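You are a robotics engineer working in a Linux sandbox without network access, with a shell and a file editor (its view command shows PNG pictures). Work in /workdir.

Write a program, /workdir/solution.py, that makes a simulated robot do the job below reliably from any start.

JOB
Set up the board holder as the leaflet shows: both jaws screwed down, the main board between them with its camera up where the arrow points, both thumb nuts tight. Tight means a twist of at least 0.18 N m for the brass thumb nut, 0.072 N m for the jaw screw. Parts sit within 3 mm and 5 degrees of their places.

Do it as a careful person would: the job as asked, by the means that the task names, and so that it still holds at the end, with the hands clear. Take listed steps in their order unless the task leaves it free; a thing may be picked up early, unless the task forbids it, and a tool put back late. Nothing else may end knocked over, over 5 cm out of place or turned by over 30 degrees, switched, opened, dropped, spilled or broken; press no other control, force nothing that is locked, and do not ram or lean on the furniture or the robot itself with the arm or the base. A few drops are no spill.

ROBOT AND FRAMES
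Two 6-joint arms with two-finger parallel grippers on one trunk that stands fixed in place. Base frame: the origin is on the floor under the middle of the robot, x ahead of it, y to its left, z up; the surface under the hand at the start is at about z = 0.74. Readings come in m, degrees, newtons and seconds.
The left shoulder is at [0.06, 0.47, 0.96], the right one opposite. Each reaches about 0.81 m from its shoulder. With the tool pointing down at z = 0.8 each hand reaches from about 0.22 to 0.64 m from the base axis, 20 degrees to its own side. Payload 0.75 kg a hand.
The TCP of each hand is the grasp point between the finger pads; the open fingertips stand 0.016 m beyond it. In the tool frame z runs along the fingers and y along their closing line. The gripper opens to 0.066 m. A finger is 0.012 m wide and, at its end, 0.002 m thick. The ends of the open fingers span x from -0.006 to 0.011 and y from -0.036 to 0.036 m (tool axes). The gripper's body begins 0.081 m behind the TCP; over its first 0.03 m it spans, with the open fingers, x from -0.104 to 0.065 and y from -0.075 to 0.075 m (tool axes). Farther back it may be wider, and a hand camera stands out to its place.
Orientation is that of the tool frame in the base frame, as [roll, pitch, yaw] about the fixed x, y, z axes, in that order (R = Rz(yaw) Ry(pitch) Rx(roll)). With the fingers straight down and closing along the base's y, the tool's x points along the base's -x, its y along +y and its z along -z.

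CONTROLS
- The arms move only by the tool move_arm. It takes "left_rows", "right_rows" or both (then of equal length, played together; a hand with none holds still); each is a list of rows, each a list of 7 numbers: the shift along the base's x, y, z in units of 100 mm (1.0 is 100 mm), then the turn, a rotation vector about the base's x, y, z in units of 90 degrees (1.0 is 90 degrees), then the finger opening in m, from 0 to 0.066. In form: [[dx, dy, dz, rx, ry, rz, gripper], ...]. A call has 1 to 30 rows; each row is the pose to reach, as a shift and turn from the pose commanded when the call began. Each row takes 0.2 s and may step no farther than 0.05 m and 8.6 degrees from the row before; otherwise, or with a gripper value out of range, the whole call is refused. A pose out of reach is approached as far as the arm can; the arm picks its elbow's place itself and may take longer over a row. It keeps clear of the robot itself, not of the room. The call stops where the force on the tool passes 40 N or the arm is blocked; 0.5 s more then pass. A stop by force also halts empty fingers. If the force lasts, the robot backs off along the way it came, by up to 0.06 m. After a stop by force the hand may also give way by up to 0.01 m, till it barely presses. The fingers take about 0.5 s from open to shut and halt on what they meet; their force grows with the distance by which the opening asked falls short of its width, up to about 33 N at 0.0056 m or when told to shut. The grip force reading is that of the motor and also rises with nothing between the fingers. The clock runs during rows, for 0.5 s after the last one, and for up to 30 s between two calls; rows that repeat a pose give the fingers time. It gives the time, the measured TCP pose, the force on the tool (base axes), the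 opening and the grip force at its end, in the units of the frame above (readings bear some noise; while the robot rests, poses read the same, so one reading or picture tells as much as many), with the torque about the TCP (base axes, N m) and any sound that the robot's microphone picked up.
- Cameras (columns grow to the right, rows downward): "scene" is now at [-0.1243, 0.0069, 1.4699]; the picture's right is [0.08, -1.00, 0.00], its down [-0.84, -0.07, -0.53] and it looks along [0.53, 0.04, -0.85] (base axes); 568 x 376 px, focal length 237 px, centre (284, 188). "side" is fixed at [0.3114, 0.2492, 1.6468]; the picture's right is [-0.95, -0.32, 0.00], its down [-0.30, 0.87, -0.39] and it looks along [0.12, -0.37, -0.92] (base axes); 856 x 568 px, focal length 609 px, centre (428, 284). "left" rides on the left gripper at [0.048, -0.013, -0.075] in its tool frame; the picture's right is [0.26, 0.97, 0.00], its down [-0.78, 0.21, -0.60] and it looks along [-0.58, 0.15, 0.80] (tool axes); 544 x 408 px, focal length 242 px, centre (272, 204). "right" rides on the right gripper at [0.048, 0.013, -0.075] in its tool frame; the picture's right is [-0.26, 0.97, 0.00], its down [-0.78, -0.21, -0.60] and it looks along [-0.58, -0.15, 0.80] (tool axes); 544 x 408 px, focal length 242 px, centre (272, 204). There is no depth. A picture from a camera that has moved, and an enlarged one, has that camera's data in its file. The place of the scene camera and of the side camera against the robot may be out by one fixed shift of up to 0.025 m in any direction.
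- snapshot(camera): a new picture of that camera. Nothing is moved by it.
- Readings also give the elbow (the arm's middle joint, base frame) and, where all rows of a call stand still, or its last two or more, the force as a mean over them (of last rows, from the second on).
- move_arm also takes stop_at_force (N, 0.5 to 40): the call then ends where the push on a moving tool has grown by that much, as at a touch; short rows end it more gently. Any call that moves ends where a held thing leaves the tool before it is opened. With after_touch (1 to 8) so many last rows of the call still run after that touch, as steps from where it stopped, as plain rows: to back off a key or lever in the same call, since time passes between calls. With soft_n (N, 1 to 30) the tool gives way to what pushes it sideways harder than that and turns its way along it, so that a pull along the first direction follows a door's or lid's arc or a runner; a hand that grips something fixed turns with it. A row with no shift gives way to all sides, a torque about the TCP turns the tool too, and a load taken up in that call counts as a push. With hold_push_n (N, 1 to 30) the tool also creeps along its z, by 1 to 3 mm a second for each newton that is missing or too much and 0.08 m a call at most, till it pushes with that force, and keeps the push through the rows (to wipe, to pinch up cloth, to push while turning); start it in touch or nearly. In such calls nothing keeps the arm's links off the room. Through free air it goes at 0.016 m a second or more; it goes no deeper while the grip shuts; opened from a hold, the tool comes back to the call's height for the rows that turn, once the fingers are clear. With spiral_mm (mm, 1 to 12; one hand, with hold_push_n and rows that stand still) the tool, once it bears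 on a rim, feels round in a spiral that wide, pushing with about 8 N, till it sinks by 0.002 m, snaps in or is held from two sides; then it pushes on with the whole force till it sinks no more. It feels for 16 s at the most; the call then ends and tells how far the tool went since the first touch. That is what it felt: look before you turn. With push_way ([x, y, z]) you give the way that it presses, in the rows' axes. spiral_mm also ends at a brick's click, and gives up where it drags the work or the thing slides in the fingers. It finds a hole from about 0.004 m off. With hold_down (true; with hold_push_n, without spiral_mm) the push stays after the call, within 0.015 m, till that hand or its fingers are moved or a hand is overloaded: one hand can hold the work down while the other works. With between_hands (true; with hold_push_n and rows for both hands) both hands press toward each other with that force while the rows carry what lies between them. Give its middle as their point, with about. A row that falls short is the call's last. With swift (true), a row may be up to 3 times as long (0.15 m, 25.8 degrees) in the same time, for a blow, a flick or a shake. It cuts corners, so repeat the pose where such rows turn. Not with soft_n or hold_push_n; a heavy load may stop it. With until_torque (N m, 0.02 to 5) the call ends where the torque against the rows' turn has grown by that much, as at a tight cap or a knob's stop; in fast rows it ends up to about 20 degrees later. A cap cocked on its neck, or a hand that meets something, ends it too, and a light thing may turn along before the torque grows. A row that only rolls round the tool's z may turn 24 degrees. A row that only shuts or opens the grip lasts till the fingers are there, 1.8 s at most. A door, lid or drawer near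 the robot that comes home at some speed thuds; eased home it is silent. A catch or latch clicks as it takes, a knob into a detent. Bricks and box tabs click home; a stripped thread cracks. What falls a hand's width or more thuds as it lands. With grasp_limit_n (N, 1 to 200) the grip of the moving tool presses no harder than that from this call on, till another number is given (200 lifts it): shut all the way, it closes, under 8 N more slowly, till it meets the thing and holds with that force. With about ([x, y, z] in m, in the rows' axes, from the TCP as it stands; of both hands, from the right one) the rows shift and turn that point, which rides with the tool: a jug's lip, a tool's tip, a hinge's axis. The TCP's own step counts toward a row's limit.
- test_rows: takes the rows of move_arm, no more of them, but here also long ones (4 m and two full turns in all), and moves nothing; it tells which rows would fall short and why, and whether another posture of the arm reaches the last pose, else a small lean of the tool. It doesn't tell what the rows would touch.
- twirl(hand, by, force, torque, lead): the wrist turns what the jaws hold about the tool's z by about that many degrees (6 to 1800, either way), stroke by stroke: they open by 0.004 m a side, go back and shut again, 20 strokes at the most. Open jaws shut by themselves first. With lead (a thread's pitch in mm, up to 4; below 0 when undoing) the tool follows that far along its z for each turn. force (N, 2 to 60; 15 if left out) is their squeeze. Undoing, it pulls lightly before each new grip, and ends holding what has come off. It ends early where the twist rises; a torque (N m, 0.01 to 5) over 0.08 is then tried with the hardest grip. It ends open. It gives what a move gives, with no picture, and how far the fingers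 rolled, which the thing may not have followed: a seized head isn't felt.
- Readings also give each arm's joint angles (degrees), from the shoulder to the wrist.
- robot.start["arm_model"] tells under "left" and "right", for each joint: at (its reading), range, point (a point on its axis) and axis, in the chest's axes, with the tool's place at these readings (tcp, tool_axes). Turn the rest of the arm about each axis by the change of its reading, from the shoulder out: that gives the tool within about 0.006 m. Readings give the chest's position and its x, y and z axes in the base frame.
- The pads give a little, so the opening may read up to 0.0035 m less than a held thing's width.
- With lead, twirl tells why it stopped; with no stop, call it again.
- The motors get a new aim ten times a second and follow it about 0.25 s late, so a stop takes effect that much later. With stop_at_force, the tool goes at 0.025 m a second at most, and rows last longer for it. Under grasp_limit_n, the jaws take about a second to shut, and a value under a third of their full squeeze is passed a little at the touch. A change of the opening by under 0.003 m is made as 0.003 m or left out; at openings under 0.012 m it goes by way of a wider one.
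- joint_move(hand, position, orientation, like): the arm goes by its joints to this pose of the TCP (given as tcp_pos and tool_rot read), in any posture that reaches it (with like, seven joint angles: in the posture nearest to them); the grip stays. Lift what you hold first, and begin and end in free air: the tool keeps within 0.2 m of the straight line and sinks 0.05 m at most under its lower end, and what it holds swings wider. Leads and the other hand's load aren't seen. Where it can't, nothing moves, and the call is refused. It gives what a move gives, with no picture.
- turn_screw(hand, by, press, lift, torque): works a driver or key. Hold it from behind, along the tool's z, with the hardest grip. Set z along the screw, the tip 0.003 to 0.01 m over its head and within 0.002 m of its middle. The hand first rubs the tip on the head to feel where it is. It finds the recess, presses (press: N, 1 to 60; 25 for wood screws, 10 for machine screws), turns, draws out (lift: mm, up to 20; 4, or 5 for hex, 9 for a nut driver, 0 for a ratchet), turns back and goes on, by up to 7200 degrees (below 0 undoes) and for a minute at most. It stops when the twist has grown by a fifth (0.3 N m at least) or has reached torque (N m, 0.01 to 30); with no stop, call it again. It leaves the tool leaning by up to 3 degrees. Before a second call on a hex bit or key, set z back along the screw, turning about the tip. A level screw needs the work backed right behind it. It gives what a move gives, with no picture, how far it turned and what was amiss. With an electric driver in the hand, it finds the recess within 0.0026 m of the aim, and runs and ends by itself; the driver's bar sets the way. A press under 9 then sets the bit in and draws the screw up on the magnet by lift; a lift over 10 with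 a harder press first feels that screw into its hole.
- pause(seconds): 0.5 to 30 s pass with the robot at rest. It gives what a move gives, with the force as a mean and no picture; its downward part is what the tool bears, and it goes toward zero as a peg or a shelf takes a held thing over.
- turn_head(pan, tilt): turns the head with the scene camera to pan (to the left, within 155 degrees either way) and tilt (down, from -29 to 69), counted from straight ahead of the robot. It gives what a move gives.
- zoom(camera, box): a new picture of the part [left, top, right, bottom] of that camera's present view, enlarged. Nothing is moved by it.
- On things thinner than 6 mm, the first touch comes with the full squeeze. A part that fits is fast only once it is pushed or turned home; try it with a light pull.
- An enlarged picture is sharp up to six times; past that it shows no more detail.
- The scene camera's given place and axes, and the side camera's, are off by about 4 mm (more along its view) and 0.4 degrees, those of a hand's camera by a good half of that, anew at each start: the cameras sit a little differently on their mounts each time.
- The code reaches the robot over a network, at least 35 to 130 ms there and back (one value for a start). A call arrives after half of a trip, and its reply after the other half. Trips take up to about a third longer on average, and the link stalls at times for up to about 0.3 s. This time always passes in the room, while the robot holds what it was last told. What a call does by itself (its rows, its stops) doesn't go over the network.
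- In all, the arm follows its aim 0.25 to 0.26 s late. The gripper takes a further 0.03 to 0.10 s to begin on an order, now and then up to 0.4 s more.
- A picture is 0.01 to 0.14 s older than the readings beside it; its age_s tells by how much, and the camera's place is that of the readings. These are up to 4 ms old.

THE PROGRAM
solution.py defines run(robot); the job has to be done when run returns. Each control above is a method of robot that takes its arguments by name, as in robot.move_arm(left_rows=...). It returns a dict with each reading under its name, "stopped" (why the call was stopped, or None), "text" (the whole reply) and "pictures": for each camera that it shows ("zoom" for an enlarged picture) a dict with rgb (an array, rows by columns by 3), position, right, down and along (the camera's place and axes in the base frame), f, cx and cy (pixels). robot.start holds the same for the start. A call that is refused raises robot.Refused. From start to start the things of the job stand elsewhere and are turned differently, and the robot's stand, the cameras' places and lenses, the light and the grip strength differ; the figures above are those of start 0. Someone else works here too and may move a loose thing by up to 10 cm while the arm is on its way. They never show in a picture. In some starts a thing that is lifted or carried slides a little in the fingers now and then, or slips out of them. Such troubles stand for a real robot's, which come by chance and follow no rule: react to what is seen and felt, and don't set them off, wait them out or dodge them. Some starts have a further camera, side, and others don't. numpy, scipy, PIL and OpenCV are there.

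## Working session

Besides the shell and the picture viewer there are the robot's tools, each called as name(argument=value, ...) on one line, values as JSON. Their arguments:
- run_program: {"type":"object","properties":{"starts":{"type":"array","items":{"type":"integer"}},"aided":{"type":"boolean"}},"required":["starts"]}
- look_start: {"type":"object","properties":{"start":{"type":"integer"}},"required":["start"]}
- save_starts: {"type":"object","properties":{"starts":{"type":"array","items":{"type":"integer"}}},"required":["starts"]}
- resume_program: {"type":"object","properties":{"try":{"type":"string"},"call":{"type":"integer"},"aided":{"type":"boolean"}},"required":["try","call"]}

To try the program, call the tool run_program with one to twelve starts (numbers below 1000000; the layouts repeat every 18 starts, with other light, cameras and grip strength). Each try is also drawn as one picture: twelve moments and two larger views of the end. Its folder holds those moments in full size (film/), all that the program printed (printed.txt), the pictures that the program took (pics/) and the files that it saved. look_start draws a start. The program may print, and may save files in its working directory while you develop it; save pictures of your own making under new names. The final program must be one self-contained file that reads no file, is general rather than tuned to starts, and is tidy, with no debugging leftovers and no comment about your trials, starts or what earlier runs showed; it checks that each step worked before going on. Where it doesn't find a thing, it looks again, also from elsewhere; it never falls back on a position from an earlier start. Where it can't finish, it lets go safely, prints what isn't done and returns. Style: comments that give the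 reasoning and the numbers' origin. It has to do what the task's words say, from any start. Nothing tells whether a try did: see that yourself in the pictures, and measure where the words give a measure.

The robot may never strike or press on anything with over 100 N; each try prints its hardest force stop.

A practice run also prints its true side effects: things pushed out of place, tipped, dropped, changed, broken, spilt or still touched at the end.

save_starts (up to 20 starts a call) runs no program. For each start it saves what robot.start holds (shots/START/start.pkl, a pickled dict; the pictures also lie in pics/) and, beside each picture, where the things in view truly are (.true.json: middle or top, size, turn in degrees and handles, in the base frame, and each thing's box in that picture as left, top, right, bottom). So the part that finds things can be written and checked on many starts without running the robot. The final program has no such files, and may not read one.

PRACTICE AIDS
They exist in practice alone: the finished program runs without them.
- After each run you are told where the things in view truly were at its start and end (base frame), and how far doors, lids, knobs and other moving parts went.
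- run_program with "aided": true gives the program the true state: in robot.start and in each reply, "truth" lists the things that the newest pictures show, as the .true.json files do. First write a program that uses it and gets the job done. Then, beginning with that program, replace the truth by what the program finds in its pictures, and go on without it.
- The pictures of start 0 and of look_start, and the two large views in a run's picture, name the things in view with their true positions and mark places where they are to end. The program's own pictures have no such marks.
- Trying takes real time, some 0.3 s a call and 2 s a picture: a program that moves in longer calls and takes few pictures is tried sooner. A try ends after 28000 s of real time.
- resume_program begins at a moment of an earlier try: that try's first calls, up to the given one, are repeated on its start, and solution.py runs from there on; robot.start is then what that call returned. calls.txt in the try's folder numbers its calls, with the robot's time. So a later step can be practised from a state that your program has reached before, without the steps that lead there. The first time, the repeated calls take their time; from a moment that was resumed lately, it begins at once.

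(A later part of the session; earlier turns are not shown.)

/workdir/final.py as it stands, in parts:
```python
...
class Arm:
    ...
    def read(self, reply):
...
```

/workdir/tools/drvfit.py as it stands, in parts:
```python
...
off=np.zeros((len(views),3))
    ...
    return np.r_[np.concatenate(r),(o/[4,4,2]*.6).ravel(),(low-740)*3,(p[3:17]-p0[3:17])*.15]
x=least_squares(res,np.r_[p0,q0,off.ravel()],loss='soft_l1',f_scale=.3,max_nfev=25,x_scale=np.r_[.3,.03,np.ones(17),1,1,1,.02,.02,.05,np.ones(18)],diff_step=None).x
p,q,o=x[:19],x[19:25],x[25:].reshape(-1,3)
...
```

```bash
cd /workdir && cat src/g_plan.py src/i_job.py
```

```text
# ----------------------------------------------------------------------------------------------
# Planning: which arm takes a part how, so that both ends of its way are in reach and clear
# ----------------------------------------------------------------------------------------------

CARRY = 60.0   # parts travel this high: just over the studs, so that one that slips out falls little
TRUNK = 180.0, 805.0   # test_rows: the robot keeps its grippers ahead of this x, less so above this z
HEADINGS = rad(np.arange(-180, 180, 15))
LEANS = rad([0, 10, 20, 28, 35, 41, 47, -15, -28, -36, -43])


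def pinch_pose(x, y, low, high, heading, lean):
    """The tool pose with the fingers' lowest corner at the height low, and with the middle of what
    they cover from there up to high at x, y."""
    R = posture(0, lean)
    root, tip = finger_corners(1, 0, -10), finger_corners(1, 0, TIP[2])
    path = np.array([root[0], tip[0], tip[1], root[1]]) @ R.T
    edge = np.vstack([np.linspace(a, b, 50) for a, b in zip(path, path[1:])])
    bottom = edge[:, 2].min()
    covered = edge[edge[:, 2] < bottom + 0.7 * (high - low), 0]
    return flat(x, y, low, heading) @ frame(R, (-(covered.min() + covered.max()) / 2, 0, -bottom))


class Grasp:
    """The tool's pose on a part, the part's width there, the opening to come in with, and a cost."""

    def __init__(self, pose, width, opening, cost=0.0):
        self.pose, self.width, self.opening, self.cost = pose, width, opening, cost


@functools.lru_cache(None)
def grasps(shape):
    quarters = [(k * np.pi / 2, k % 2) for k in range(4)]
    if shape is JAW:
        # By its upper half, to stay over the rails. Reach is gained by taking it off its middle.
        ways = [(0, 0)] + [(lean, back) for lean in [*LEANS[1:], *rad([51, 55])] for back in (0, 10, 18, 24)]
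        return [Grasp(flat(0, 0, 0, heading) @ pinch_pose(-back * np.sign(lean), 0, 6, JAW_HIGH, 0, lean),
                      60 - 2 * odd, OPEN, (back / 20) ** 4 + back / 40 - 0.3 * odd)
                for heading, odd in quarters for lean, back in ways]
    if shape is BOARD:   # by its camera block, since the sheet is too thin to pinch off the mat
        return [Grasp(pinch_pose(30, 0, 1, 4.2, heading, lean), 16, 26 - 2 * odd, 0.8 * odd + (lean / 0.6) ** 2)
                for heading, odd in quarters for lean in LEANS]
    if shape is NUT:
        return [Grasp(pinch_pose(0, 0, 5, NUT_HIGH, 0, lean), 2 * NUT_R, 40) for lean in LEANS]
    ways = [Grasp(frame(posture(0, lean), UP * (SHANK + 1.5)) @ shift(*UP * 4 - TIP), 2 * HEAD_R, 19) for lean in LEANS]
    # One that lies has to be taken at a slant, from behind its head, if it is to be set upright. The
    # other holds, by the head or by the shank, only serve to lay it down where that can be done.
    laid = lying(0, 0, 0)
    for along, radius, leans in ((SHANK + 1.5, HEAD_R, (0, 20, 34, 38, 42, 46)), (7, SHANK_R, (-15, 0, 15))):
        for heading, lean in [(np.pi, lean) for lean in leans] + [(0, lean) for lean in leans if lean < 30]:
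            pose = pinch_pose(carry(laid, UP * along)[0], 0, TABLE + 0.2, TABLE + 2 * radius, heading, rad(lean))
            ways.append(Grasp(inv(laid) @ pose, 2 * radius, 2 * radius + 10, 1.0 * (lean < 30)))
    return ways


def aliases(shape, pose):
    """The poses that a round part might as well be said to have."""
    if shape not in (NUT, SCREW):
        return [pose]
    if tilt_of(pose) < 0.5:
        return [flat(*pose[:3, 3], heading) for heading in HEADINGS]
    axis = pose[:3, 2]
    level = unit(np.cross(UP, axis))
    return [frame(np.c_[np.cross(k * level, axis), k * level, axis], pose[:3, 3]) for k in (1, -1)]


class Seat:
    """Where a part is to go. Its point meets the mouth of the seat so far (entry) over its final
    pose. The mouth belongs to the guide; a seat on the mat has none. A screw may be let go well inside
    its hole: it slides down the rest (slack) by itself."""

    def __init__(self, shape, pose, guide=None, entry=0.0, point=(0, 0, 0), cost=0.0):
        self.pose, self.guide, self.entry, self.point, self.cost = pose, guide, entry, np.array(point, float), cost
        self.slack = 6.0 if shape is SCREW and guide else 0.0
        self.poses = aliases(shape, lifted(pose, self.slack))


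class Planner(Surveyor):
    mishaps = ()   # the arm and the pose of each failed try at the present step

    def room(self, T, opening, but=None):
        """How near the fingers, and how near the rest of the gripper, come to anything."""
        solids = gripper(round(opening))
        fingers, body = solids[0:3:2], solids[1:4:2] + solids[4:]
        tips = lowest(fingers, T)
        near, far = 6.0 if tips > TABLE - 0.5 else 0.0, min(20.0, lowest(body, T) - TABLE)
        for thing in self.things:
            if thing is not but and far > 0:
                beside = [s for s in thing.shape.solids if carry(thing.pose, s.points)[:, 2].max() > tips + 0.5]
                near = clearance(fingers, T, beside, thing.pose, near)
                far = clearance(body, T, thing.shape.solids, thing.pose, far)
        return near, far

    def effort(self, arm, T, opening, thing, quick=False):
        """What it costs to work at T: strain, lean, a grazing view of the fingertips, a posture
        that has failed here before, and little room."""
        cost = arm.strain(arm.outline(T))
        if cost < np.inf:
            sight = deg(np.arcsin(unit(carry(T, arm.eye[:3, 3]) - carry(T, TIP))[2]))
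            cost += 0.2 * arm.strain(arm.outline(lifted(T, CARRY))) + (1 + T[2, 2]) * 4 + short(sight, 40, 16)
            if thing.shape is SCREW and carry(T, TIP)[2] > TABLE + 12:
                # Seen from straight above, its head hides its tip; seen side on, its swing doesn't show.
                cost += short(90 - sight, 22, 6) + short(sight, 20, 3)
            cost += sum(2.5 for failed, F in self.mishaps if failed is arm and norm((F - T)[:2, 3]) < 60
                        and np.trace(F[:3, :3].T @ T[:3, :3]) > 1 + 2 * np.cos(rad(25)))
            x, _, z = carry(inv(arm.mount) @ T, np.vstack([solid.points for solid in gripper(round(opening))])).T
            ahead = (x - TRUNK[0] + np.maximum(z - TRUNK[1], 0) / 2).min()
            cost += np.inf if ahead < 0 else short(ahead, 30, 10)
        if cost < np.inf and not quick:
            near, far = self.room(T, opening, thing)
            near = 6.0 if thing.shape is BOARD else near   # these fingers stay within its outline
            cost += np.inf if near < 0.7 or far < 3 else short(near, 5, 2) + short(far, 16, 5)
        return cost

    def cheapest(self, arm, grasp, thing, poses, extras=0.0, quick=False):
        """The least cost of having a part at one of these poses in this grasp, and which pose that is."""
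        extras, best = np.broadcast_to(extras, len(poses)), (np.inf, 0)
        rough = extras + [self.effort(arm, pose @ grasp.pose, grasp.opening, thing, True) for pose in poses]
        for k in np.argsort(rough):
            if rough[k] >= best[0]:
                break
            cost = rough[k] if quick else extras[k] + self.effort(arm, poses[k] @ grasp.pose, grasp.opening, thing)
            best = min(best, (cost, k))
        return best

    def options(self, thing, poses, among=None, quick=False):
        """That for each arm and grasp that can have the part there."""
        ways = {key: self.cheapest(*key, thing, poses, quick=quick)
                for key in among or [(arm, grasp) for arm in self.arms for grasp in grasps(thing.shape)]}
        return {key: way for key, way in ways.items() if way[0] < np.inf}

    @staticmethod
    def pair(take, put):
        """The cheapest way from one table of options to another: cost, arm, grasp and alias."""
        return min([(take[key][0] + put[key][0] + key[1].cost, *key, take[key][1]) for key in take if key in put],
                   key=lambda way: way[0], default=(np.inf, None, None, 0))

    def way_in(self, arm, seat, among=None):
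        """The best way to seat the part as it sits in the fingers: its cost, the seat's pose that it
        goes by, and the part's. That may tilt a little, since the part can swing between the pads
        and rights itself once it is let go; on the mat a screw may even be left to topple."""
        thing, ways = arm.held, []
        step = rad((2.0, 4.0, 7.0, 30.0)[2 * (seat.guide is None) + (thing.shape is SCREW)])
        for pose in among or seat.poses:
            for k in range(-3, 4):
                tilted = swung(pose, (pose @ inv(arm.hold))[:3, 1] * k * step, carry(pose, seat.point))
                rise = 0.0 if seat.guide else TABLE - lowest(thing.shape.solids, tilted)
                ways.append((2.0 * k * k, pose, lifted(tilted, rise)))
        extras, poses, tilted = zip(*ways)
        cost, k = self.cheapest(arm, Grasp(inv(arm.hold), arm.width, arm.opening), thing, tilted, extras)
        return cost, poses[k], lifted(tilted[k], -seat.slack)

    def spots(self, thing):
        """Places on the mat with room for a part, those first that lie between the arms."""
        radius, found = thing.shape.solids[0].radius, []
        mat = cv2.erode(self.chart.mat, disc(max(radius + 5, 30)))
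        solids = [(s, inv(other.pose)) for other in self.things if other is not thing for s in other.shape.solids]
        for xy in corners(np.arange(250, 620, 10), np.arange(-260, 261, 10), (TABLE + 2,)):
            free = min(s.distance(carry(back, xy)) for s, back in solids) - radius
            if mat[Chart.cells(xy[:2])] and free > 0:
                found.append((norm(xy[:2] - (400, 0)) - 8 * min(free, 30), xy[:2]))
        spots = []
        for _, xy in sorted(found, key=lambda entry: entry[0]):
            if all(norm(xy - other) > 42 for other in spots):
                spots.append(xy)
        return spots[:18]

    def halts(self, thing):
        """Seats at which a part may be put down to be taken anew, by the other hand if need be."""
        shape, seats = thing.shape, []
        for x, y in self.spots(thing):
            for yaw in (0,) if shape is NUT else HEADINGS[::2]:
                pose = lying(x, y, yaw) if shape is SCREW else flat(x, y, TABLE, yaw)
                free = min(clearance(shape.solids[:1], pose, other.shape.solids, other.pose, 25)
                           for other in self.things if other is not thing)
                seats += [Seat(shape, pose, cost=3 + 2 * (shape is SCREW) + short(free, 25, 12))] * bool(free > 8)
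        for jaw in self.fitted if shape is SCREW else ():
            if jaw.shape is JAW and not self.screw_in(jaw, thing):
                seats.append(self.hole(jaw, 3))
        return seats

    def screw_in(self, jaw, but=None):
        mouth = carry(jaw.pose, (HOLE_X - JAW_X, 0, JAW_HIGH))
        return any(thing.shape is SCREW and thing is not but and norm(thing.middle - mouth) < 12 for thing in self.things)

    def hole(self, jaw, cost=0.0):
        """A screw slides down its hole till its tip is 0.8 into the plate."""
        x = np.sign((inv(self.holder.pose) @ jaw.pose)[0, 3]) * HOLE_X
        return Seat(SCREW, self.holder.pose @ shift(x, 0, PLATE - 0.8), jaw, JAW_HIGH + 0.8, cost=cost)

    def plan(self, things, seat):
        """The part to take and the first leg of its way to the seat: arm, grasp, alias and seat."""
        ways = []
        for thing in things:
            take, put = self.options(thing, aliases(thing.shape, thing.pose)), self.options(thing, seat.poses)
            cost, *leg = self.pair(take, put)
            ways.append((cost, thing, *leg, seat, take, put))
        for _, thing, *_, take, put in list(ways) if min(way[0] for way in ways) > 7 else ():
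            def through(halt, quick):
                there = self.options(thing, halt.poses, {**take, **put}, quick)
                cost, *leg = self.pair(take, there)
                return cost + halt.cost + min(self.pair(there, put)[0], 60), thing, *leg, halt   # 60: by a further halt
            halts = sorted(self.halts(thing), key=lambda halt: through(halt, True)[0])
            for count, halt in enumerate(halts):   # the quick costs are the least that the full ones can be
                if count > 40 or through(halt, True)[0] >= min(way[0] for way in ways):
                    break
                ways.append(through(halt, False))
        best = min(ways, key=lambda way: way[0])
        if best[0] == np.inf:
            self.doubts += [thing.middle for thing in things] * 2
            raise Trouble("no hand can take it there")
        self.note("plan", best[0], best[2].side, best[3].width, best[5] is seat)
        return best[1:6]

    def sweep(self, thing, low, high, opening):
        """The arm, lean and falling headings for turning a part: half a turn if the arm allows it.
        A leaning hand has to swing round the part, which makes for shorter strokes."""
        ways, headings = [], rad(np.arange(350, -190, -10))
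        for arm in self.arms:
            for lean in LEANS:
                poses = [pinch_pose(*thing.pose[:2, 3], low, high, heading, lean) for heading in headings[:36]]
                costs = np.array([self.effort(arm, T, opening, thing) for T in poses] * 2)
                rolls = np.array([arm.outline(T)[5] if cost < np.inf else 0 for T, cost in zip(poses, costs)] * 2)
                for first in range(36):
                    for last in range(first + 3, first + 19):
                        run = slice(first, last + 1)
                        if np.abs(np.diff(rolls[run])).max() < 1:
                            cost = (costs[run].mean() + costs[run].max()) / 2 + 30 / (last - first)
                            ways.append((cost, arm, lean, headings[first], headings[last]))
        best = min(ways, key=lambda way: way[0])
        if best[0] == np.inf:
            raise Trouble("no hand can turn it")
        self.note("sweep", best[0], best[1].side, deg(best[2:]))
        return best[1:]

    def route(self, arm, T):
        """Joint angles from here to T, with the shoulder raised on the way as far as is needed."""
        def room(q):
            hand = arm.truly(q)[0]
            loads = [(gripper(round(arm.grip if arm.held is None else arm.width)), hand)]
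            loads += [(arm.held.shape.solids, hand @ arm.hold)] if arm.held else []
            return min([lowest(solids, pose) - TABLE for solids, pose in loads]
                       + [clearance(solids, pose, thing.shape.solids, thing.pose)
                          for solids, pose in loads for thing in self.things if thing is not arm.held])

        start, end = arm.q, arm.joints(T)
        need = min(13.0, room(start) - 3, room(end) - 3)
        along = np.linspace(0, 1, int(np.max(deg(np.abs(end - start)) / (4, 4, 4, 7, 7, 7))) + 3)[1:]
        along = (along + (1 - np.cos(np.pi * along)) / 2) / 2   # gently off and gently to rest
        for lift in rad([0, 4, 8, 14, 22, 32]):
            path = start + np.outer(along, end - start)
            path[:, 1] -= lift * np.sin(np.pi * along) ** 2 / np.maximum(np.sin(np.pi * along), 1e-9) ** 1.3
            if all(room(q) >= need for q in path):
                return list(path)
        raise Trouble("the %s arm finds no free way" % arm.side)

    def note(self, *words, **more):
        pass


# ----------------------------------------------------------------------------------------------
# The job, in the leaflet's order
# ----------------------------------------------------------------------------------------------

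# Each step is a part and the end of the holder that it goes to: 1 where the arrow points, or -1.
STEPS = [(JAW, -1), (JAW, 1), (SCREW, 1), (SCREW, -1), (BOARD, 0), (NUT, -1), (NUT, 1)]
GAZES = [(0, 52), (-14, 46), (14, 58), (0, 40)]   # the head's pan and tilt, in degrees


class Job(Hands):
    def __init__(self, robot):
        super().__init__(robot)
        self.todo = list(STEPS)

    def look_round(self, shape):
        """The loose parts of a shape. It looks with the head first, then with each hand's camera."""
        def found():
            return [thing for thing in self.loose if thing.shape is shape and self.trusted(thing)]

        for arm in self.arms:
            self.park(arm)
        for gaze in GAZES:
            chart = self.overview(*gaze)
            if self.holder is None and self.find_holder(chart):
                chart = self.overview(*gaze)
            if self.holder and (self.leaflet or self.find_leaflet(chart)):
                for jaw in self.fitted[:2] if shape is SCREW and SCREW in self.before else ():
                    self.peek(jaw)
                self.survey(chart)
                if shape in self.before:
                    self.search(chart, shape, fallen=True)
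                self.note("survey", [(thing.shape.name, thing.middle.round()) for thing in self.loose])
                if found():
                    return found()
        if not self.leaflet:
            raise Trouble("the holder and its leaflet aren't in view")
        for arm in self.arms:
            self.ready(arm)
            for y in (200, 0, -130):
                self.scan(arm, shape, self.holder.pose[:3, 3] + (0, arm.sign * y, 0))
                if found():
                    return found()
        self.doubts = []
        raise Trouble("no loose %s is to be had" % shape.name)

    def peek(self, jaw):
        """Looks whether a screw stands in a jaw's hole: one that slips out right over it drops back in."""
        def blue(*circle):
            return np.median(tints(view.colour(view.pixel(carry(seen.pose, ring(*circle)))[None]))[..., BLUE])

        hole = self.hole(jaw).pose
        if any(thing.base is jaw for thing in self.fitted):
            return
        view = self.picture(None, hole[:3, 3], 150)
        seen = self.match(view, jaw, (4, 4, 1), (*LEVEL, 0.02))
        if seen.good and blue(HOLE_X - JAW_X, 0, SHANK + HEAD - 1, 2) > 0.5 * blue(5, 0, JAW_HIGH, 8):
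            self.loose = [thing for thing in self.loose if thing.base is not jaw]   # no head hides the jaw's top
        elif seen.good and not self.screw_in(jaw):
            screw, there = Thing(SCREW, hole, jaw), seen.place @ inv(jaw.pose) @ hole
            if self.recognise(view, screw, [lifted(there, z) for z in (0, 2, 4)], (0.6, 0.6, 1.0), 0.02).share > 0.6:
                self.loose.append(screw)

    def scan(self, arm, shape, point):
        """Searches the mat round a point from above, where the head can't see behind the holder."""
        poses = self.outlooks(arm, point, 230, rad([0, 40, -40, 80, -80]))
        if poses:
            self.travel(arm, poses[0], OPEN)
            chart = Chart(self.picture(arm))
            for thing in self.things:
                chart.cover(thing, 1)
            for kind in (BLOCK, SCREW) if shape is SCREW else (shape,):
                self.search(chart, kind)
            if shape is not SCREW:
                self.search(chart, shape, fallen=True)

    def seat(self, shape, end):
        H = self.holder.pose
        if shape is JAW:
            return Seat(JAW, H @ flat(end * JAW_X, 0, PLATE, np.pi * (end < 0)), self.holder,
                        STUD_TOP - PLATE, (STUD_X - JAW_X, 0, 0))
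        if shape is SCREW:
            return self.hole(max(self.fitted[:2], key=lambda jaw: end * (inv(H) @ jaw.pose)[0, 3]))
        if shape is BOARD:
            return Seat(BOARD, H @ shift(z=DECK), self.holder, BRACKET)
        return Seat(NUT, H @ shift(end * STUD_X, 0, NUT_START), self.holder, STUD_TOP - NUT_START)

    def sits(self, arm, thing, seat):
        """Looks whether the part that was let go sits as it should. If it lies askew, it stays a
        loose part, to be taken again; if it isn't there, it has to be searched for."""
        shape = thing.shape
        due = flat(*seat.pose[:3, 3], yaw_of(thing.pose)) if shape in (SCREW, NUT) else seat.pose
        # Sideways and upward in mm, and tilt in degrees. A jaw on a rail tilts by 3.8 degrees and a
        # board on a bracket by 2.3; the jaw's screw hole has to lie over the plate's.
        aside, high, tilt = {JAW: (1.1, 1.6, 2.2), BOARD: (2.5, 1.2, 1.9), NUT: (1.6, 3.5, 7), SCREW: (1.8, 6, 8)}[shape]
        point = (HOLE_X - JAW_X, 0, 0) if shape is JAW else (0, 0, 0)
        for again in range(3):
            if again:   # from higher up, more of the holder shows
                self.check(arm, arm.go(lifted(arm.pose, 20)))
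            seen = self.gauge(arm, thing, due, 1.5 + again, 0.04)
            if seen.good:
                thing.pose, thing.base = seen.place, seat.guide
                off = carry(seen.place, point) - carry(due, point)
                if norm(off[:2]) < aside and off[2] < high and deg(tilt_of(seen.place)) < tilt:
                    thing.pose = flat(*seen.place[:2, 3], due[2, 3], yaw_of(seen.place)) if shape is JAW else due
                    return
        raise Trouble("it sits askew" if thing.base else "it isn't to be seen in its place")

    def leg(self, shape, seat):
        """Takes a loose part to the seat and returns it, or only to a halt if no hand reaches both."""
        things = self.look_round(shape)
        mounted = [thing for thing in things if self.mounted(thing)]
        if mounted or shape is not SCREW:   # the one that is on the holder already, or on the seat's side
            things = [max(mounted or things, key=lambda thing: thing.pose[1, 3] * (seat.pose - self.holder.pose)[1, 3])]
        for _ in range(6):   # what a hand's camera finds may call for another plan
            thing, arm, grasp, alias, to = self.plan(things, seat)
            thing.pose = aliases(shape, thing.pose)[alias]
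            if not arm.calibrated:
                self.calibrate(arm)
            elif self.approach(arm, thing, grasp):
                break
        else:
            raise Trouble("no plan for it holds")
        self.before.setdefault(shape, self.chart)
        if not self.pick(arm, thing, grasp) and to.guide:
            raise Trouble("it doesn't sit in the fingers as it should")
        self.put(arm, to)
        self.let_go(arm)
        if to.guide:
            self.sits(arm, thing, to)
        if to is seat:
            self.loose.remove(thing)
            self.fitted.append(thing)
            return thing

    def recover(self):
        """Lays down on the mat whatever a hand holds, and gets the hands clear."""
        for arm in self.arms:
            if not arm.parked:
                arm.ease()
            if arm.held:
                halts = [halt for halt in self.halts(arm.held) if not halt.guide]
                self.put(arm, min(halts, key=lambda halt: halt.cost + self.way_in(arm, halt)[0]))
                self.let_go(arm)
            elif arm.grip == 0:
                self.let_go(arm)
            self.rise(arm)

    def persist(self, what, step, tries):
        """Repeats a step, clearing up after each mishap, till it gives a result or keeps failing alike."""
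        troubles, self.mishaps, self.doubts = [], [], []
        while tries and not (len(troubles) > 5 and len(set(troubles[-6:])) == 1):
            tries -= 1
            try:
                self.recover()
                result = step()
                if result:
                    return result
            except Trouble as trouble:
                troubles.append(str(trouble))
                self.mishaps += [(arm, arm.pose) for arm in self.arms if not arm.parked]
                print("The %s: %s." % (what, trouble))
        raise Trouble("the %s can't be done" % what)

    def tighten(self, thing):
        Turning(self, thing).tighten()
        return True

    def mount(self, shape, end):
        thing = self.persist(shape.name, lambda: self.leg(shape, self.seat(shape, end)), 14)
        if shape in (SCREW, NUT):
            self.persist(shape.name, lambda: self.tighten(thing), 3)

    def finish(self):
        try:
            if self.leaflet is None:
                self.persist("first look", lambda: self.look_round(JAW), 2)
            while self.todo:
                self.mount(*self.todo[0])
                self.todo.pop(0)
        except Trouble as trouble:
            print("Giving up, as %s. Not done: %s." % (trouble, ", ".join(shape.name for shape, _ in self.todo)))
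        for arm in self.arms:
            try:
                self.persist("clearing away", lambda: self.park(arm) or True, 3)
            except Trouble:
                print("The %s arm isn't parked." % arm.side)

    def work(self):
        for arm in self.arms:
            self.find_fingers(arm, arm.lens, (24, 12, 6, 3, 2))
        self.finish()


def run(robot):
    Job(robot).work()
```

```bash
cd /workdir && cat src/h_hands.py
```

```text
# ----------------------------------------------------------------------------------------------
# Handling: taking a part, setting it into its seat, and turning it
# ----------------------------------------------------------------------------------------------

LEVEL = (0.006, 0.006)   # radians by which a part that stands flat may seem to tilt


class Hands(Planner):
    def check(self, arm, reply=None):
        if arm.held and arm.width < arm.gripped - min(4, arm.gripped / 2):
            arm.held = None
            raise Trouble("it slipped out of the fingers")
        if reply and reply["stopped"]:
            raise Trouble("the %s arm was stopped: %s" % (arm.side, reply["stopped"]))

    def rise(self, arm):
        """Straight up to the carrying height, or by the shoulder alone at the end of the reach."""
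        low = min([lowest(gripper(round(arm.width)), arm.pose)]
                  + [lowest(thing.shape.solids, thing.pose) for thing in [arm.held] if thing])
        lack = TABLE + CARRY - low
        if lack > 8 and arm.outline(lifted(arm.pose, lack)) is not None:
            self.check(arm, arm.go(lifted(arm.pose, lack / 4), lifted(arm.pose, lack)))
        elif lack > 8:
            self.check(arm, arm.drive([arm.q - np.eye(6)[1] * lack / 700 * k for k in (0.3, 1)]))

    def travel(self, arm, T, grip=None):
        """Over to T, coming down on it from the carrying height."""
        for other in self.arms:
            if other is not arm:
                self.park(other)
        self.rise(arm)
        low = min([lowest(gripper(round(arm.width)), T)]
                  + [lowest(thing.shape.solids, T @ arm.hold) for thing in [arm.held] if thing])
        over = lifted(T, max(0.0, TABLE + CARRY - low))
        over = over if arm.outline(over) is not None else lifted(T, max(0.0, TABLE + STUD_TOP + 5 - low))
        arm.parked = False
        self.check(arm, arm.drive(self.route(arm, over) + [arm.joints(P) for P in between(over, T, 20)], grip))

    def park(self, arm):
        """Beside the mat, out of the head's view and of the other arm's way."""
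        if not arm.parked:
            self.rise(arm)
            self.check(arm, arm.drive(self.route(arm, frame(posture(0, 0), (300, arm.sign * 400, 980)))))
            arm.parked = True

    def find_fingers(self, arm, view, reach):
        """The fingers' outline tells where the hand's camera truly sits against them."""
        view.blockers, tool = [], inv(arm.eye)
        seen = fit(view, fingers_shape(arm.width), tool, reach, (tool, spread(2.5, rad(0.3))))
        self.note("eye", seen.share, gap(inv(seen.pose), arm.eye)[:3])
        if seen.share > 0.85:
            arm.eye = inv(seen.pose)

    def outlooks(self, arm, point, distance, swings):
        """Poses from which the hand's camera sees a point, one for each swing round it that is in reach."""
        bearing, probe, found = np.arctan2(*(point - arm.shoulder)[1::-1]), Thing(HOLDER, None), []
        for swing in swings:
            # The fingers hide the middle of the picture, so the point is put a little under it.
            axes = [posture(bearing + swing, lean) for lean in rad([10, 20, 30, 40])]
            poses = [frame(R, point - R @ (arm.eye[:3, 3] + distance * unit([-0.42, arm.sign * 0.08, 0.9]))) for R in axes]
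            costs = [self.effort(arm, T, OPEN, probe) + 99 * (self.room(shift(25) @ T, OPEN)[1] < 19) for T in poses]
            found += [poses[np.argmin(costs)]] * bool(min(costs) < 20)
        return found

    def calibrate(self, arm):
        """Looks at the holder from three sides, from so far off that no error can bring a knock."""
        good = 0
        for T in self.outlooks(arm, carry(self.holder.pose, UP * PLATE), 220, rad([0, 35, -35, 70, -70])):
            if good < 3:
                self.travel(arm, T, OPEN)
                good += self.register(self.picture(arm), 15 if good else 60)
        if not good:
            raise Trouble("the %s hand's camera doesn't make out the holder" % arm.side)
        arm.calibrated = True

    def spot(self, arm, thing, mm):
        """Finds a loose part in the hand's picture, within so many mm of where it should be."""
        mounted = self.mounted(thing)
        base = thing if mounted else thing.base or thing   # a screw in its block is found by the block
        if mounted:
            self.register(self.picture(arm))
            mm = 1.0 if thing.base in self.fitted else mm
        if base.shape is SCREW and tilt_of(base.pose) < 1:   # it stands in a jaw's hole
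            seen = self.gauge(arm, base, base.pose, (0.6, 0.6, 1.0), 0.02, False)
        else:
            view = self.picture(arm, thing.middle, 2 * base.shape.solids[0].radius + 4 * mm + 20)
            tilt = (0.06, 0.06) if base.shape is BOARD or mounted else LEVEL
            if base.shape is SCREW:
                seen = self.silhouette(view, base, 2 * mm + 3)
                seen.place = max(aliases(SCREW, seen.place), key=lambda pose: np.trace(inv(pose) @ base.pose))
            else:
                seen = self.match(view, base, (mm, mm, mm if mounted else min(mm, 1.5)), (*tilt, mm / 60), 4 * mm * (mm > 3))
        self.note("spot", seen.share, gap(seen.place, base.pose), view=seen.view, things=[(base, seen.place)])
        if seen.good:
            self.relocate(base, seen.place)
        if not seen.good or base is not thing and self.match(seen.view, thing, 0.4, (0.03, 0.03, 0.001)).share < 0.5:
            self.doubts.append(thing.middle)
            if not (mounted and seen.share > 0.35):   # a poor fit, yet something is there
                thing.base = None
            raise Trouble("it isn't where it was")

    def inspect(self, arm, view):
        """Finds how the part sits in the fingers. It can slide and swing between the pads only."""
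        thing, pads = arm.held, arm.pose @ shift(*TIP - UP * 2)
        loose = (1.5, 0.4, 1.5), (0.02, 0.06, 0.03), pads
        seen = self.match(view, thing, *loose[:2], axes=pads)
        if seen.share < 0.8:
            slides = [frame(exp([0, swing, 0]), (x, 0, z)) for swing in rad(np.arange(-36, 37, 9))
                      for x, z in ((0, 0), (4, 0), (-4, 0), (0, 4))]
            seen = self.recognise(view, thing, [pads @ slide @ inv(pads) @ thing.pose for slide in slides], *loose)
            # A dark screw shows poorly between the black fingers; it helps if it is just where it should be.
            off = gap(seen.place, thing.pose)
            seen.good |= seen.share > 0.56 and seen.count > 20 and norm(off[:3]) < 2.5 and norm(off[3:]) < rad(5)
        self.note("held", seen.share, seen.count, gap(seen.place, thing.pose), view=view, things=[(thing, seen.place)])
        if seen.good:
            arm.hold = inv(arm.pose) @ seen.place
            arm.update()
        return seen.good

    def close_up(self, arm):
        return self.picture(arm, arm.held.middle, 3 * arm.held.shape.solids[0].radius + 20)

    def lower(self, arm, point, goal, depth, slack, expected=1.0):
        """Feels down with a point of the tool, which is to meet the goal within the slack, till it
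        is so deep under it (True) or is held up (False). Each step that it doesn't follow adds
        about 1.4 N. Higher than a touch is expected, the shoulder's play is the likelier cause."""
        def off():
            return carry(arm.pose, point) - goal

        idle = astray = 0
        while off()[2] > -depth:
            high = off()[2]
            miss = off()[:2] - arm.levers(point)[1] * max(high, 0)
            wait = norm(miss) > slack + 0.3 * max(0, high - 1.5) and high > -1.2
            if idle > (2 if high < expected else 6) or wait and astray > 3 and high < expected:
                return False
            wait &= astray <= 3
            aside = -0.6 * miss / max(1.0, norm(miss) / (1.5 if high < expected else 5)) * (norm(miss) > 0.7 * slack)
            self.check(arm, arm.step(point, -1.3 * (not wait), aside))
            self.note("  step", wait, miss, high)
            astray = astray + 1 if wait else 0
            idle = 0 if high - off()[2] > 0.4 else idle + (not wait)
        return True

    def back_off(self, arm, point, height):
        """Takes the push away and lifts a point of the tool to this height."""
        for count in range(6):
            lack = height - carry(arm.pose, point)[2]
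            if lack > 1:
                if not count:
                    arm.ease()
                self.check(arm, arm.step(point, min(lack, 5)))

    def approach(self, arm, thing, grasp):
        """Hovers over a part and looks at it and its close neighbours. Tells whether the plan holds."""
        planned = thing.pose @ grasp.pose
        self.travel(arm, lifted(planned, 45), grasp.opening)
        self.spot(arm, thing, 6)
        for other in self.loose:
            if other not in (thing, thing.base) and not other.base and clearance(
                    other.shape.solids, other.pose, thing.shape.solids, thing.pose) < 15:
                seen = self.match(self.picture(arm), other, (4, 4, 1.5), (*LEVEL, 0.07))
                self.note("neighbour", seen.share, gap(seen.place, other.pose))
                self.relocate(other, seen.place if seen.good else other.pose)
        T = thing.pose @ grasp.pose
        return norm(gap(T, planned)[3:]) < rad(12) and self.effort(arm, T, grasp.opening, thing) < np.inf

    def pick(self, arm, thing, grasp):
        """Takes a part and lifts it. Tells whether it could be seen how it sits in the fingers."""
        def at(z):
            return lifted(thing.pose @ grasp.pose, z)

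        self.check(arm, arm.go(at(30), at(15)))
        self.spot(arm, thing, 1.5)
        self.check(arm, arm.go(at(9)))
        goal = carry(at(0), TIP)
        if thing.shape is BOARD or tilt_of(thing.pose) > 1:   # so low that the tips have to touch down
            self.lower(arm, TIP, goal, 0.8, 1.0)
        else:
            self.lower(arm, TIP, goal, -0.6, 1.0, -1)
            self.back_off(arm, TIP, goal[2] - 1.5)
        if carry(arm.pose, TIP)[2] > goal[2] + 4:
            raise Trouble("the fingers don't get down to it")
        miss = inv(arm.pose) @ at(0)
        arm.pinch(0)
        self.note("grip", gap(miss, np.eye(4)), arm.width, arm.squeeze)
        if not -4 < arm.width - grasp.width < 2.5:
            arm.pinch(grasp.opening)
            raise Trouble("the fingers didn't get hold of it")
        # Closing centres the part between the pads and squares it up to them.
        arm.held, arm.gripped, arm.opening, thing.base = thing, arm.width, grasp.opening, None
        arm.hold = shift(*(carry(miss, TIP) - TIP) * (1, 0, 1)) @ inv(grasp.pose)
        arm.update()
        self.check(arm, arm.go(*(lifted(arm.pose, z) for z in (3, 7, 12, 18, 25, 34))))
        if self.inspect(arm, self.close_up(arm)):
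            return True
        self.rise(arm)   # against another background
        return self.inspect(arm, self.close_up(arm))

    def let_go(self, arm):
        arm.ease()
        arm.pinch(arm.opening)
        arm.held = None
        arm.go(lifted(arm.pose, 6), lifted(arm.pose, 25))

    def put(self, arm, seat):
        """Sets the held part into its seat; it stays in the fingers. The joints jitter by about
        1 mm, more than the holes' clearance, so the part is touched down and slid till it drops in."""
        thing = arm.held
        _, chosen, pose = self.way_in(arm, seat)
        mouth = carry(pose, seat.point) + UP * seat.entry

        def at(*heights):
            cost, _, pose = self.way_in(arm, seat, [chosen])
            if cost == np.inf:
                raise Trouble("it can't be set down as it sits in the fingers")
            return [shift(*(mouth - carry(pose, seat.point) + UP * z)) @ pose @ inv(arm.hold) for z in heights]

        def off():
            return carry(thing.pose, seat.point) - mouth

        def height():
            return off()[2]

        def look(anew=False):
            if anew or thing.shape is not SCREW:
                self.register(self.picture(arm))
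            view = self.picture(arm, mouth + UP * 9, 70) if thing.shape is SCREW else self.close_up(arm)
            self.inspect(arm, view)
            if seat.guide.shape is JAW:   # the hole is the jaw's, and the jaw can shift on its stud
                seen = self.match(view, seat.guide, 0.7, (*LEVEL, 0.02))
                self.note("guide", seen.share, gap(seen.place, seat.guide.pose))
                mouth[:] = carry(seen.place if seen.good else seat.guide.pose, (HOLE_X - JAW_X, 0, JAW_HIGH))

        def point():
            return carry(arm.hold, seat.point)

        def sink(around):
            """Down the stud or the hole, centred anew wherever it sticks. A screw that hasn't gone in
            by its own width would topple when let go."""
            mouth[:] += around
            for again in range(3):
                if height() > 10 - seat.entry + seat.slack or again:
                    arm.ease()
                    self.check(arm, arm.go(*at(*np.arange(height() - 1, 6 - seat.entry, -5),
                                               min(height() - 0.5, seat.slack + 4 - seat.entry))))
                self.lower(arm, point(), mouth, seat.entry - seat.slack + 2.5 * (not seat.slack), 1.0, 2 - seat.entry)
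                self.note("down", off(), seat.entry)
                if height() < seat.slack + 2 - seat.entry:
                    return True
            return thing.shape is not SCREW

        self.travel(arm, *at(20))
        if seat.guide is None:
            self.check(arm, arm.go(*at(12, 6)))
            self.lower(arm, point(), mouth, 8, 5, 2.5)
            return
        look(True)
        self.check(arm, arm.go(*at(14, 9)))
        caught = min(2.8, seat.entry - 1.5)   # deeper than any chamfer or error of sight
        slack = 0.6 if thing.shape is SCREW else 0.9
        for attempt in range(12):
            look(attempt % 3 == 0)
            if norm(gap(*at(0), arm.pose)[3:]) > rad(3):   # it has swung between the pads
                self.check(arm, arm.go(*at(14, 12, 9)))
                look(True)
            # Where the first tries miss, the sight may be out: the later ones spiral round the mouth.
            around = exp(UP * 2.4 * attempt)[0] * slack * np.sqrt(max(0, attempt - 2))
            self.lower(arm, point(), mouth + around, caught, slack)
            self.note("stop", off())
            look()
            self.note("caught?", off())
            if height() < -1:
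                self.lower(arm, point(), mouth + around, caught, slack)
            if height() < -caught and sink(around):
                return
            self.back_off(arm, point(), mouth[2] + 6)
        raise Trouble("it doesn't go in")

    def gauge(self, arm, thing, pose, mm, turn, anew=True):
        """Looks at a part on the holder that should be at about this pose."""
        if anew:
            self.register(self.picture(arm))
        view = self.picture(arm, carry(pose, thing.shape.solids[0].middle), 3 * thing.shape.solids[0].radius + 20)
        guesses = [lifted(pose, z) for z in (0, -1.5, 1.5, 3, 5, 8)]
        # A short search as well, since a wide one can be drawn off by the rails' bright edges.
        seen = max((self.recognise(view, thing, guesses, np.minimum(mm, most), turn) for most in (0.7, 9)), key=Fit.worth)
        self.note("gauge", seen.share, gap(seen.place, pose), view=view, things=[(thing, seen.place)])
        return seen

    def ready(self, arm):
        if not arm.calibrated:
            self.calibrate(arm)


class Turning:
    """Runs a screw or a thumb nut down its thread by strokes of the fingers, and tightens it."""

    def __init__(self, hands, thing):
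        self.hands, self.thing, self.nut = hands, thing, thing.shape is NUT
        self.pitch, self.width, self.opening = (1.0, 2 * NUT_R, 39) if self.nut else (0.8, 2 * HEAD_R, 21)   # M6, M5
        self.home, self.axis = TABLE + DECK + (0.4 if self.nut else -SHANK), shift(*thing.pose[:2, 3])
        self.arm, self.lean, self.first, self.last = hands.sweep(thing, *self.span(self.home), self.opening)

    @property
    def left(self):
        """How far it still has to go down."""
        return self.thing.pose[2, 3] - self.home

    def span(self, z):
        """From the fingertips' height up to the top of what they hold, for the part at z."""
        if self.nut:
            return z + 7, z + NUT_HIGH
        return max(z + SHANK - 2.5, TABLE + DECK + 0.2), z + SHANK + HEAD

    def at(self, heading, z=0.0):
        return shift(z=z) @ self.axis @ pinch_pose(0, 0, *self.span(self.thing.pose[2, 3]), heading, self.lean)

    def measure(self, anew=True):
        seen = self.hands.gauge(self.arm, self.thing, self.thing.pose, (0.25, 0.25, 1.0), (0.01, 0.01, 0.001), anew)
        if seen.good:
            self.thing.pose = lifted(self.axis, max(self.home, seen.place[2, 3]))
        return seen

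    def recess(self):
        """The look of the screw's cross, as a pattern to compare with another."""
        seen = self.measure(False)
        x, y = np.meshgrid(*[np.arange(-2.75, 2.8, 0.25)] * 2)
        P = seen.place[:3, 3] + np.stack([x, y, 0 * x + SHANK + HEAD - 0.3], -1)
        light = np.log(seen.view.colour(seen.view.pixel(carry(inv(seen.view.camera), P))).sum(-1) + 60)
        detail = (cv2.GaussianBlur(light, (0, 0), 1.0) - cv2.GaussianBlur(light, (0, 0), 4.0))[np.hypot(x, y) < 2.3]
        return unit(detail - detail.mean()) * seen.good

    def holds(self):
        """The pads give by 1.2 to 1.8 mm on a good hold."""
        return -2.0 < self.arm.width - self.width < 0.5

    def swing(self, poses):
        """Turns till the twist grows by a little over the task's, and tells whether it did."""
        return "torque" in (self.arm.follow(poses, pressing=True, until_torque=0.23)["stopped"] or "")

    def slip(self, poses):
        """Turns all the way, however the pads slip."""
        return not self.arm.follow(poses, pressing=True)["stopped"]

    def wrench(self, poses):
        """Turns step by step, reading the twist at rest, and tells whether it rose to 0.3 N m: the
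        task's 0.18, the joints' friction (0.06) and twice the reading's noise (0.03)."""
        most = 0.0
        for pose in poses:
            if most < 0.36 and self.slip([pose]):
                most = max(most, self.arm.twist)
        self.hands.note("twist", most)
        return most > 0.3

    def stroke(self, first, last, turn, slack):
        """One grip and turn. Tells how far the fingers went with a good hold, and what the turn found."""
        hands, arm = self.hands, self.arm
        goal, touching = carry(self.at(first), TIP), not self.nut and self.left < 2.2
        floor = goal[2] - 1 - self.nut * min(self.left, 3)   # any lower, the fingers would foul a jaw's brackets
        for _ in range(3):   # the shoulder may overshoot either way
            # Once little of the screw's head is left to hold, the tips go down on the jaw.
            hands.lower(arm, TIP, goal, *((-0.6, slack) if touching else (-1.0, slack, -1)))
            hands.back_off(arm, TIP, floor)
            if carry(arm.pose, TIP)[2] < goal[2] + 2.5:
                break
        miss = carry(inv(flat(*carry(self.at(first), TIP), first)), carry(arm.pose, TIP))   #dbg
        arm.pinch(0)
        # It follows the thread, 1 mm ahead, which keeps a light push on it.
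        before, angles = arm.pose, np.linspace(0, first - last, int(deg(first - last) / 7.5) + 2)[1:]
        found = self.holds() and turn([self.at(first - a, -1 - self.pitch * a / 2 / np.pi) for a in angles])
        turned, held = wrap(yaw_of(before @ inv(arm.pose)) - 1.5) + 1.5, self.holds()
        hands.note("stroke", turn == self.wrench or slack < 1, deg(turned), miss, arm.width, arm.twist, found and turn != self.slip and "torque")
        self.thing.pose = lifted(self.thing.pose, -min(self.left, self.pitch * turned / 2 / np.pi))
        arm.ease()
        arm.pinch(self.opening)
        back = np.linspace(first - turned, first, int(abs(deg(turned)) / 7.5) + 2)
        hands.check(arm, arm.follow([self.at(heading, 4.5 + self.nut) for heading in back]))
        return turned * held, found and held

    def run_down(self):
        """Long strokes, with a look about once a turn, till it is seen or felt to be down. They end
        well short of the nut's seat, since a stop on torque comes up to 20 degrees late."""
        since, lowest_yet, idle, enough = 0.0, self.left, 0, 1.3 if self.nut else 0.1
        for _ in range(90):
            if self.left < enough and self.nut:
                return
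            turned, stopped = self.stroke(self.first, self.last, *((self.swing, 2.2) if self.nut else (self.slip, 1.3)))
            stopped &= self.nut
            since += turned
            if since > rad(300) or stopped or not turned or self.left < enough:
                if self.measure().good and self.left < enough + min(0.3 + 0.4 * stopped + 0.2 * idle, 1.1):
                    return
                idle = 0 if self.left < lowest_yet - 0.3 else idle + 1
                since, lowest_yet = 0.0, lowest_yet if idle else self.left
                if idle > 7:
                    break
        raise Trouble("it doesn't run down its thread")

    def nut_tight(self):
        """The pads slip on the knurl till they meet a rib, one in 30 degrees; then the wrist feels
        the twist. It has to be felt in three strokes."""
        firm = 0
        for _ in range(24):
            firm += self.stroke(self.first, self.last, self.wrench, 2.0)[1]
            if firm == 3:
                return True
        return False

    def screw_tight(self):
        """The screw's twist is too small to feel, but the pads slip on its head only at about 0.1 N m.
        It is tight when its cross stays put under short, well aimed strokes; seven of them make up
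        for a poor hold in some."""
        middle, half = (self.first + self.last) / 2, min(rad(20), (self.first - self.last) / 2)
        self.hands.check(self.arm, self.arm.follow(
            [self.at(heading, 4.5) for heading in np.linspace(self.first, middle + half, 12)]))
        firm, cross = 0, self.recess()
        for _ in range(30):
            turned, _ = self.stroke(middle + half, middle - half, self.slip, 0.8)
            before, cross = cross, self.recess()
            firm += turned > half and before @ cross > 0.75
            self.hands.note("cross", before @ cross)
            if firm == 7:
                return True
        return False

    def tighten(self):
        self.hands.ready(self.arm)
        self.arm.opening = self.opening
        for heading in (self.last, self.first):   # looks from both ends set the arm's model right
            self.hands.travel(self.arm, self.at(heading, 22), self.opening)
            self.measure()
        self.arm.go(self.at(self.first, 10), self.at(self.first, 6))
        self.run_down()
        if not (self.nut_tight() if self.nut else self.screw_tight()):
            raise Trouble("it can't be felt to be tight")
        self.arm.go(lifted(self.arm.pose, 6), lifted(self.arm.pose, 22))
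        if self.measure().good and self.left > 1.3:
            raise Trouble("it is stuck short of its seat")
```

```bash
cd /workdir && cat dev.py && cat tools/drvlab.py && cat probe.py && python - <<'E'
import re
s=open('tools/drvfit.py').read()
s=s.replace("x=least_squares(res,np.r_[p0,q0,off.ravel()],","x0=np.r_[p0,q0,off.ravel()];w=np.r_[.8,.1,4,np.full(14,2.5),2,.8,20,20,4,.3,.1,.4,np.full(18,15)]\nx=least_squares(res,x0,bounds=(x0-w,x0+w),")
open('tools/drvfit.py','w').write(s)
E
rm -f /tmp/a.png; time python tools/drvfit.py
```

```text
"""loads the source parts for offline work"""
import glob,pickle,sys,os,time,json
for _f in sorted(glob.glob('/workdir/src/[a-y]_*.py')): exec(compile(open(_f).read(),_f,'exec'))
from PIL import Image
np.set_printoptions(precision=2,suppress=True,linewidth=200)
def draw(view,items,sc=1,crop=None,text=''):
    im=cv2.resize(np.clip(view.rgb,0,255).astype(np.uint8),None,fx=sc,fy=sc,interpolation=cv2.INTER_CUBIC)
    for it in items:
        shape,pose=it[:2];others=it[2] if len(it)>2 else ()
        gr=max(1,shape.rough*view.f/norm(pose[:3,3]));fd=find_edges(view,shape,pose,round(2*gr),others)
        if fd is None: continue
        off=misfit(view,pose,fd)[0]
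        for u,o in zip(view.pixel(carry(pose,fd[0][:,:3])),off):
            cv2.circle(im,tuple(((u*sc-.5)*16).astype(int)),14,(0,255,0) if abs(o)<gr else (255,0,0),-1,cv2.LINE_AA,4)
    if crop is not None: im=im[int(crop[1]*sc):int(crop[3]*sc),int(crop[0]*sc):int(crop[2]*sc)].copy()
    cv2.putText(im,text,(4,14),0,.5,(255,0,255),1)
    return im
def sheet(ims,cols,out='/tmp/a.png'):
    h=max(i.shape[0] for i in ims);w=max(i.shape[1] for i in ims)
    M=np.zeros((h*((len(ims)+cols-1)//cols),w*cols,3),np.uint8)
    for k,i in enumerate(ims): M[k//cols*h:k//cols*h+i.shape[0],k%cols*w:k%cols*w+i.shape[1]]=i
    Image.fromarray(M).save(out)
def loadpic(path):
    p=json.load(open(path[:-4]+'.json'));p={k:np.array(v) if isinstance(v,list) else v for k,v in p.items()}
    p['rgb']=np.array(Image.open(path).convert('RGB'));return p
def rectify(view,pose,xs,ys,z,res):
    X,Y=np.meshgrid(np.arange(xs[0],xs[1],1/res),np.arange(ys[1],ys[0],-1/res))
    return np.clip(view.colour(view.pixel(carry(pose,np.stack([X,Y,X*0+z],-1)))),0,255).astype(np.uint8)
LAY={0:(486,-28),1:(387,-78),2:(387,-78),9:(387,-78),3:(536,25),5:(536,25),17:(536,25),4:(537,-127),6:(436,22),7:(536,-78),14:(536,-78),8:(437,-78),10:(437,-28),11:(586,-78),15:(586,-78),12:(486,-77),13:(536,-28),16:(486,73)}
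def P6(T): return np.r_[T[:3,3],deg(yaw_of(T)),deg(tilt_of(T))].round(1)
def G6(A,B): return (gap(A,B)*[1,1,1,57.3,57.3,57.3]).round(2)
def tip_at(p,heading,lean):
    R=posture(heading,lean);return frame(R,np.asarray(p)-R@TIP)
def txt(r): return [l for l in r['text'].split('\n') if not l.startswith(('left','right','clock','chest','head'))]
def HL(T):
    y=T[:3,1];h=np.arctan2(-y[0],y[1]);return '(h%d l%d)'%(deg(h),deg(np.arctan2(T[:3,2]@[np.cos(h),np.sin(h),0],-T[2,2])))
def dump(path,obj,robot):
    names={id(v):k for k,v in globals().items() if isinstance(v,(Shape,type)) and getattr(v,'__module__','')==Shape.__module__}
    names[id(robot)]='robot'
    class P(pickle.Pickler):
        def persistent_id(s,o): return ('view',0,o.f,o.c,o.told,o.size) if isinstance(o,View) else names.get(id(o))
    with open(path,'wb') as f: P(f).dump(obj)
def undump(path,robot=None):
    class U(pickle.Unpickler):
        def persistent_load(s,n):
            if isinstance(n,tuple):
                v=View.__new__(View);v.f,v.c,v.told,v.size=n[2:];v.arm=None;v.blockers=[];v.rgb=None;return v
            return robot if n=='robot' else globals()[n]
    return U(open(path,'rb')).load()
def driver_shape():
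    s = Shape("driver", rough=0.5)
    s.post(0, 0, 2.8, 4, 15, DARK, 8, False)
    s.post(0, 0, 2.85, 15, 42.5, ANY, 12, False)
    s.post(0, 0, 17.1, 64, 86, DARK, 10, False)
    s.post(0, 0, 13.3, 48, 54, WARM, 3, False)
    for z, r, way, kind in ((15.5, 2.85, UP, DARK), (54, 13.3, UP, WARM), (86.2, 17.2, -UP, WARM)):
        out = ring(0, 0, 0, 1, 12 if r < 5 else 40)
        s.add(out * r + UP * z, np.cross(UP, out), way, kind, out)
    for profile in (((0, 0.4), (4, 2.7), (42.5, 2.7)), ((42.5, 10), (45.5, 13.6), (54, 13)), ((54, 13), (63, 16.5), (86, 17), (91, 14), (95, 4))):
        s.solids.append(Solid(np.vstack([ring(0, 0, z, r) for z, r in profile])))
    s.solids.reverse()
    return s
DRIVER=driver_shape()
def laid(x,y,toward): return flat(x,y,TABLE+16.4,toward)@frame(exp([0,np.pi/2,0]))@shift(z=-47.5)
def probe(job,*args):
    exec(open('/workdir/tools/drvlab.py').read(),globals())
    arm=job.arms[0];d=Thing(DRIVER,laid(323,218,rad(78)));job.clutter=[job.leaflet];job.loose.append(d);mid=carry(d.pose,UP*47)
    for a in job.arms: job.park(a)
    r=job.robot.snapshot(camera='side');lens=View(r['pictures']['side'])
    job.shoot('side',zoom_box(lens,carry(inv(lens.told),mid+[4,0,0]),100))
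    job.picture(None,mid,100)
    out=[]
    for h,l in ((-12,45),(168,-40),(78,-40),(78,-20),(-102,20),(-12,0)):
        R=posture(rad(h),rad(l));T=frame(R,mid-R@(arm.eye[:3,3]+170*unit([-.42,.08,.9])))
        if lowest(gripper(66),T)<TABLE+42: T=lifted(T,TABLE+42-lowest(gripper(66),T))
        c=job.effort(arm,T,66,Thing(HOLDER,None));job.note(h,l,c)
        if c<50:
            job.travel(arm,T,66);v=job.picture(arm,mid,130);job.note('pic',view=v,things=[]);out.append((v.camera,v.f,v.c,v.rgb))
    pickle.dump(out,open('views.pkl','wb'))
n,e,L [ 2.68  1.05 99.  ]
[[45.85 46.89 48.98 51.06 54.19 58.36 62.53 66.69 70.86 77.12 83.37 88.58 91.71 94.83 97.44 99.  ]
 [ 9.   13.1  14.13 13.85 13.18 13.59 15.13 16.43 16.81 17.29 17.18 17.35 16.64 13.35  8.39  2.5 ]] [5.96 2.68]
[321.82 215.09 755.08] [78.06  6.69  6.99]
[[-0.85 -0.91 -1.19 -0.59  0.58  8.05]
 [-0.45 -0.5  -1.79 -0.64  1.43  4.16]
 [-5.19 -3.74 -4.96 -5.18  0.78  3.69]] 0.2293966841234483
778.1771607978302 [312.06 168.94 749.55]
real	0m22.781s
user	0m24.759s
sys	0m0.280s
```

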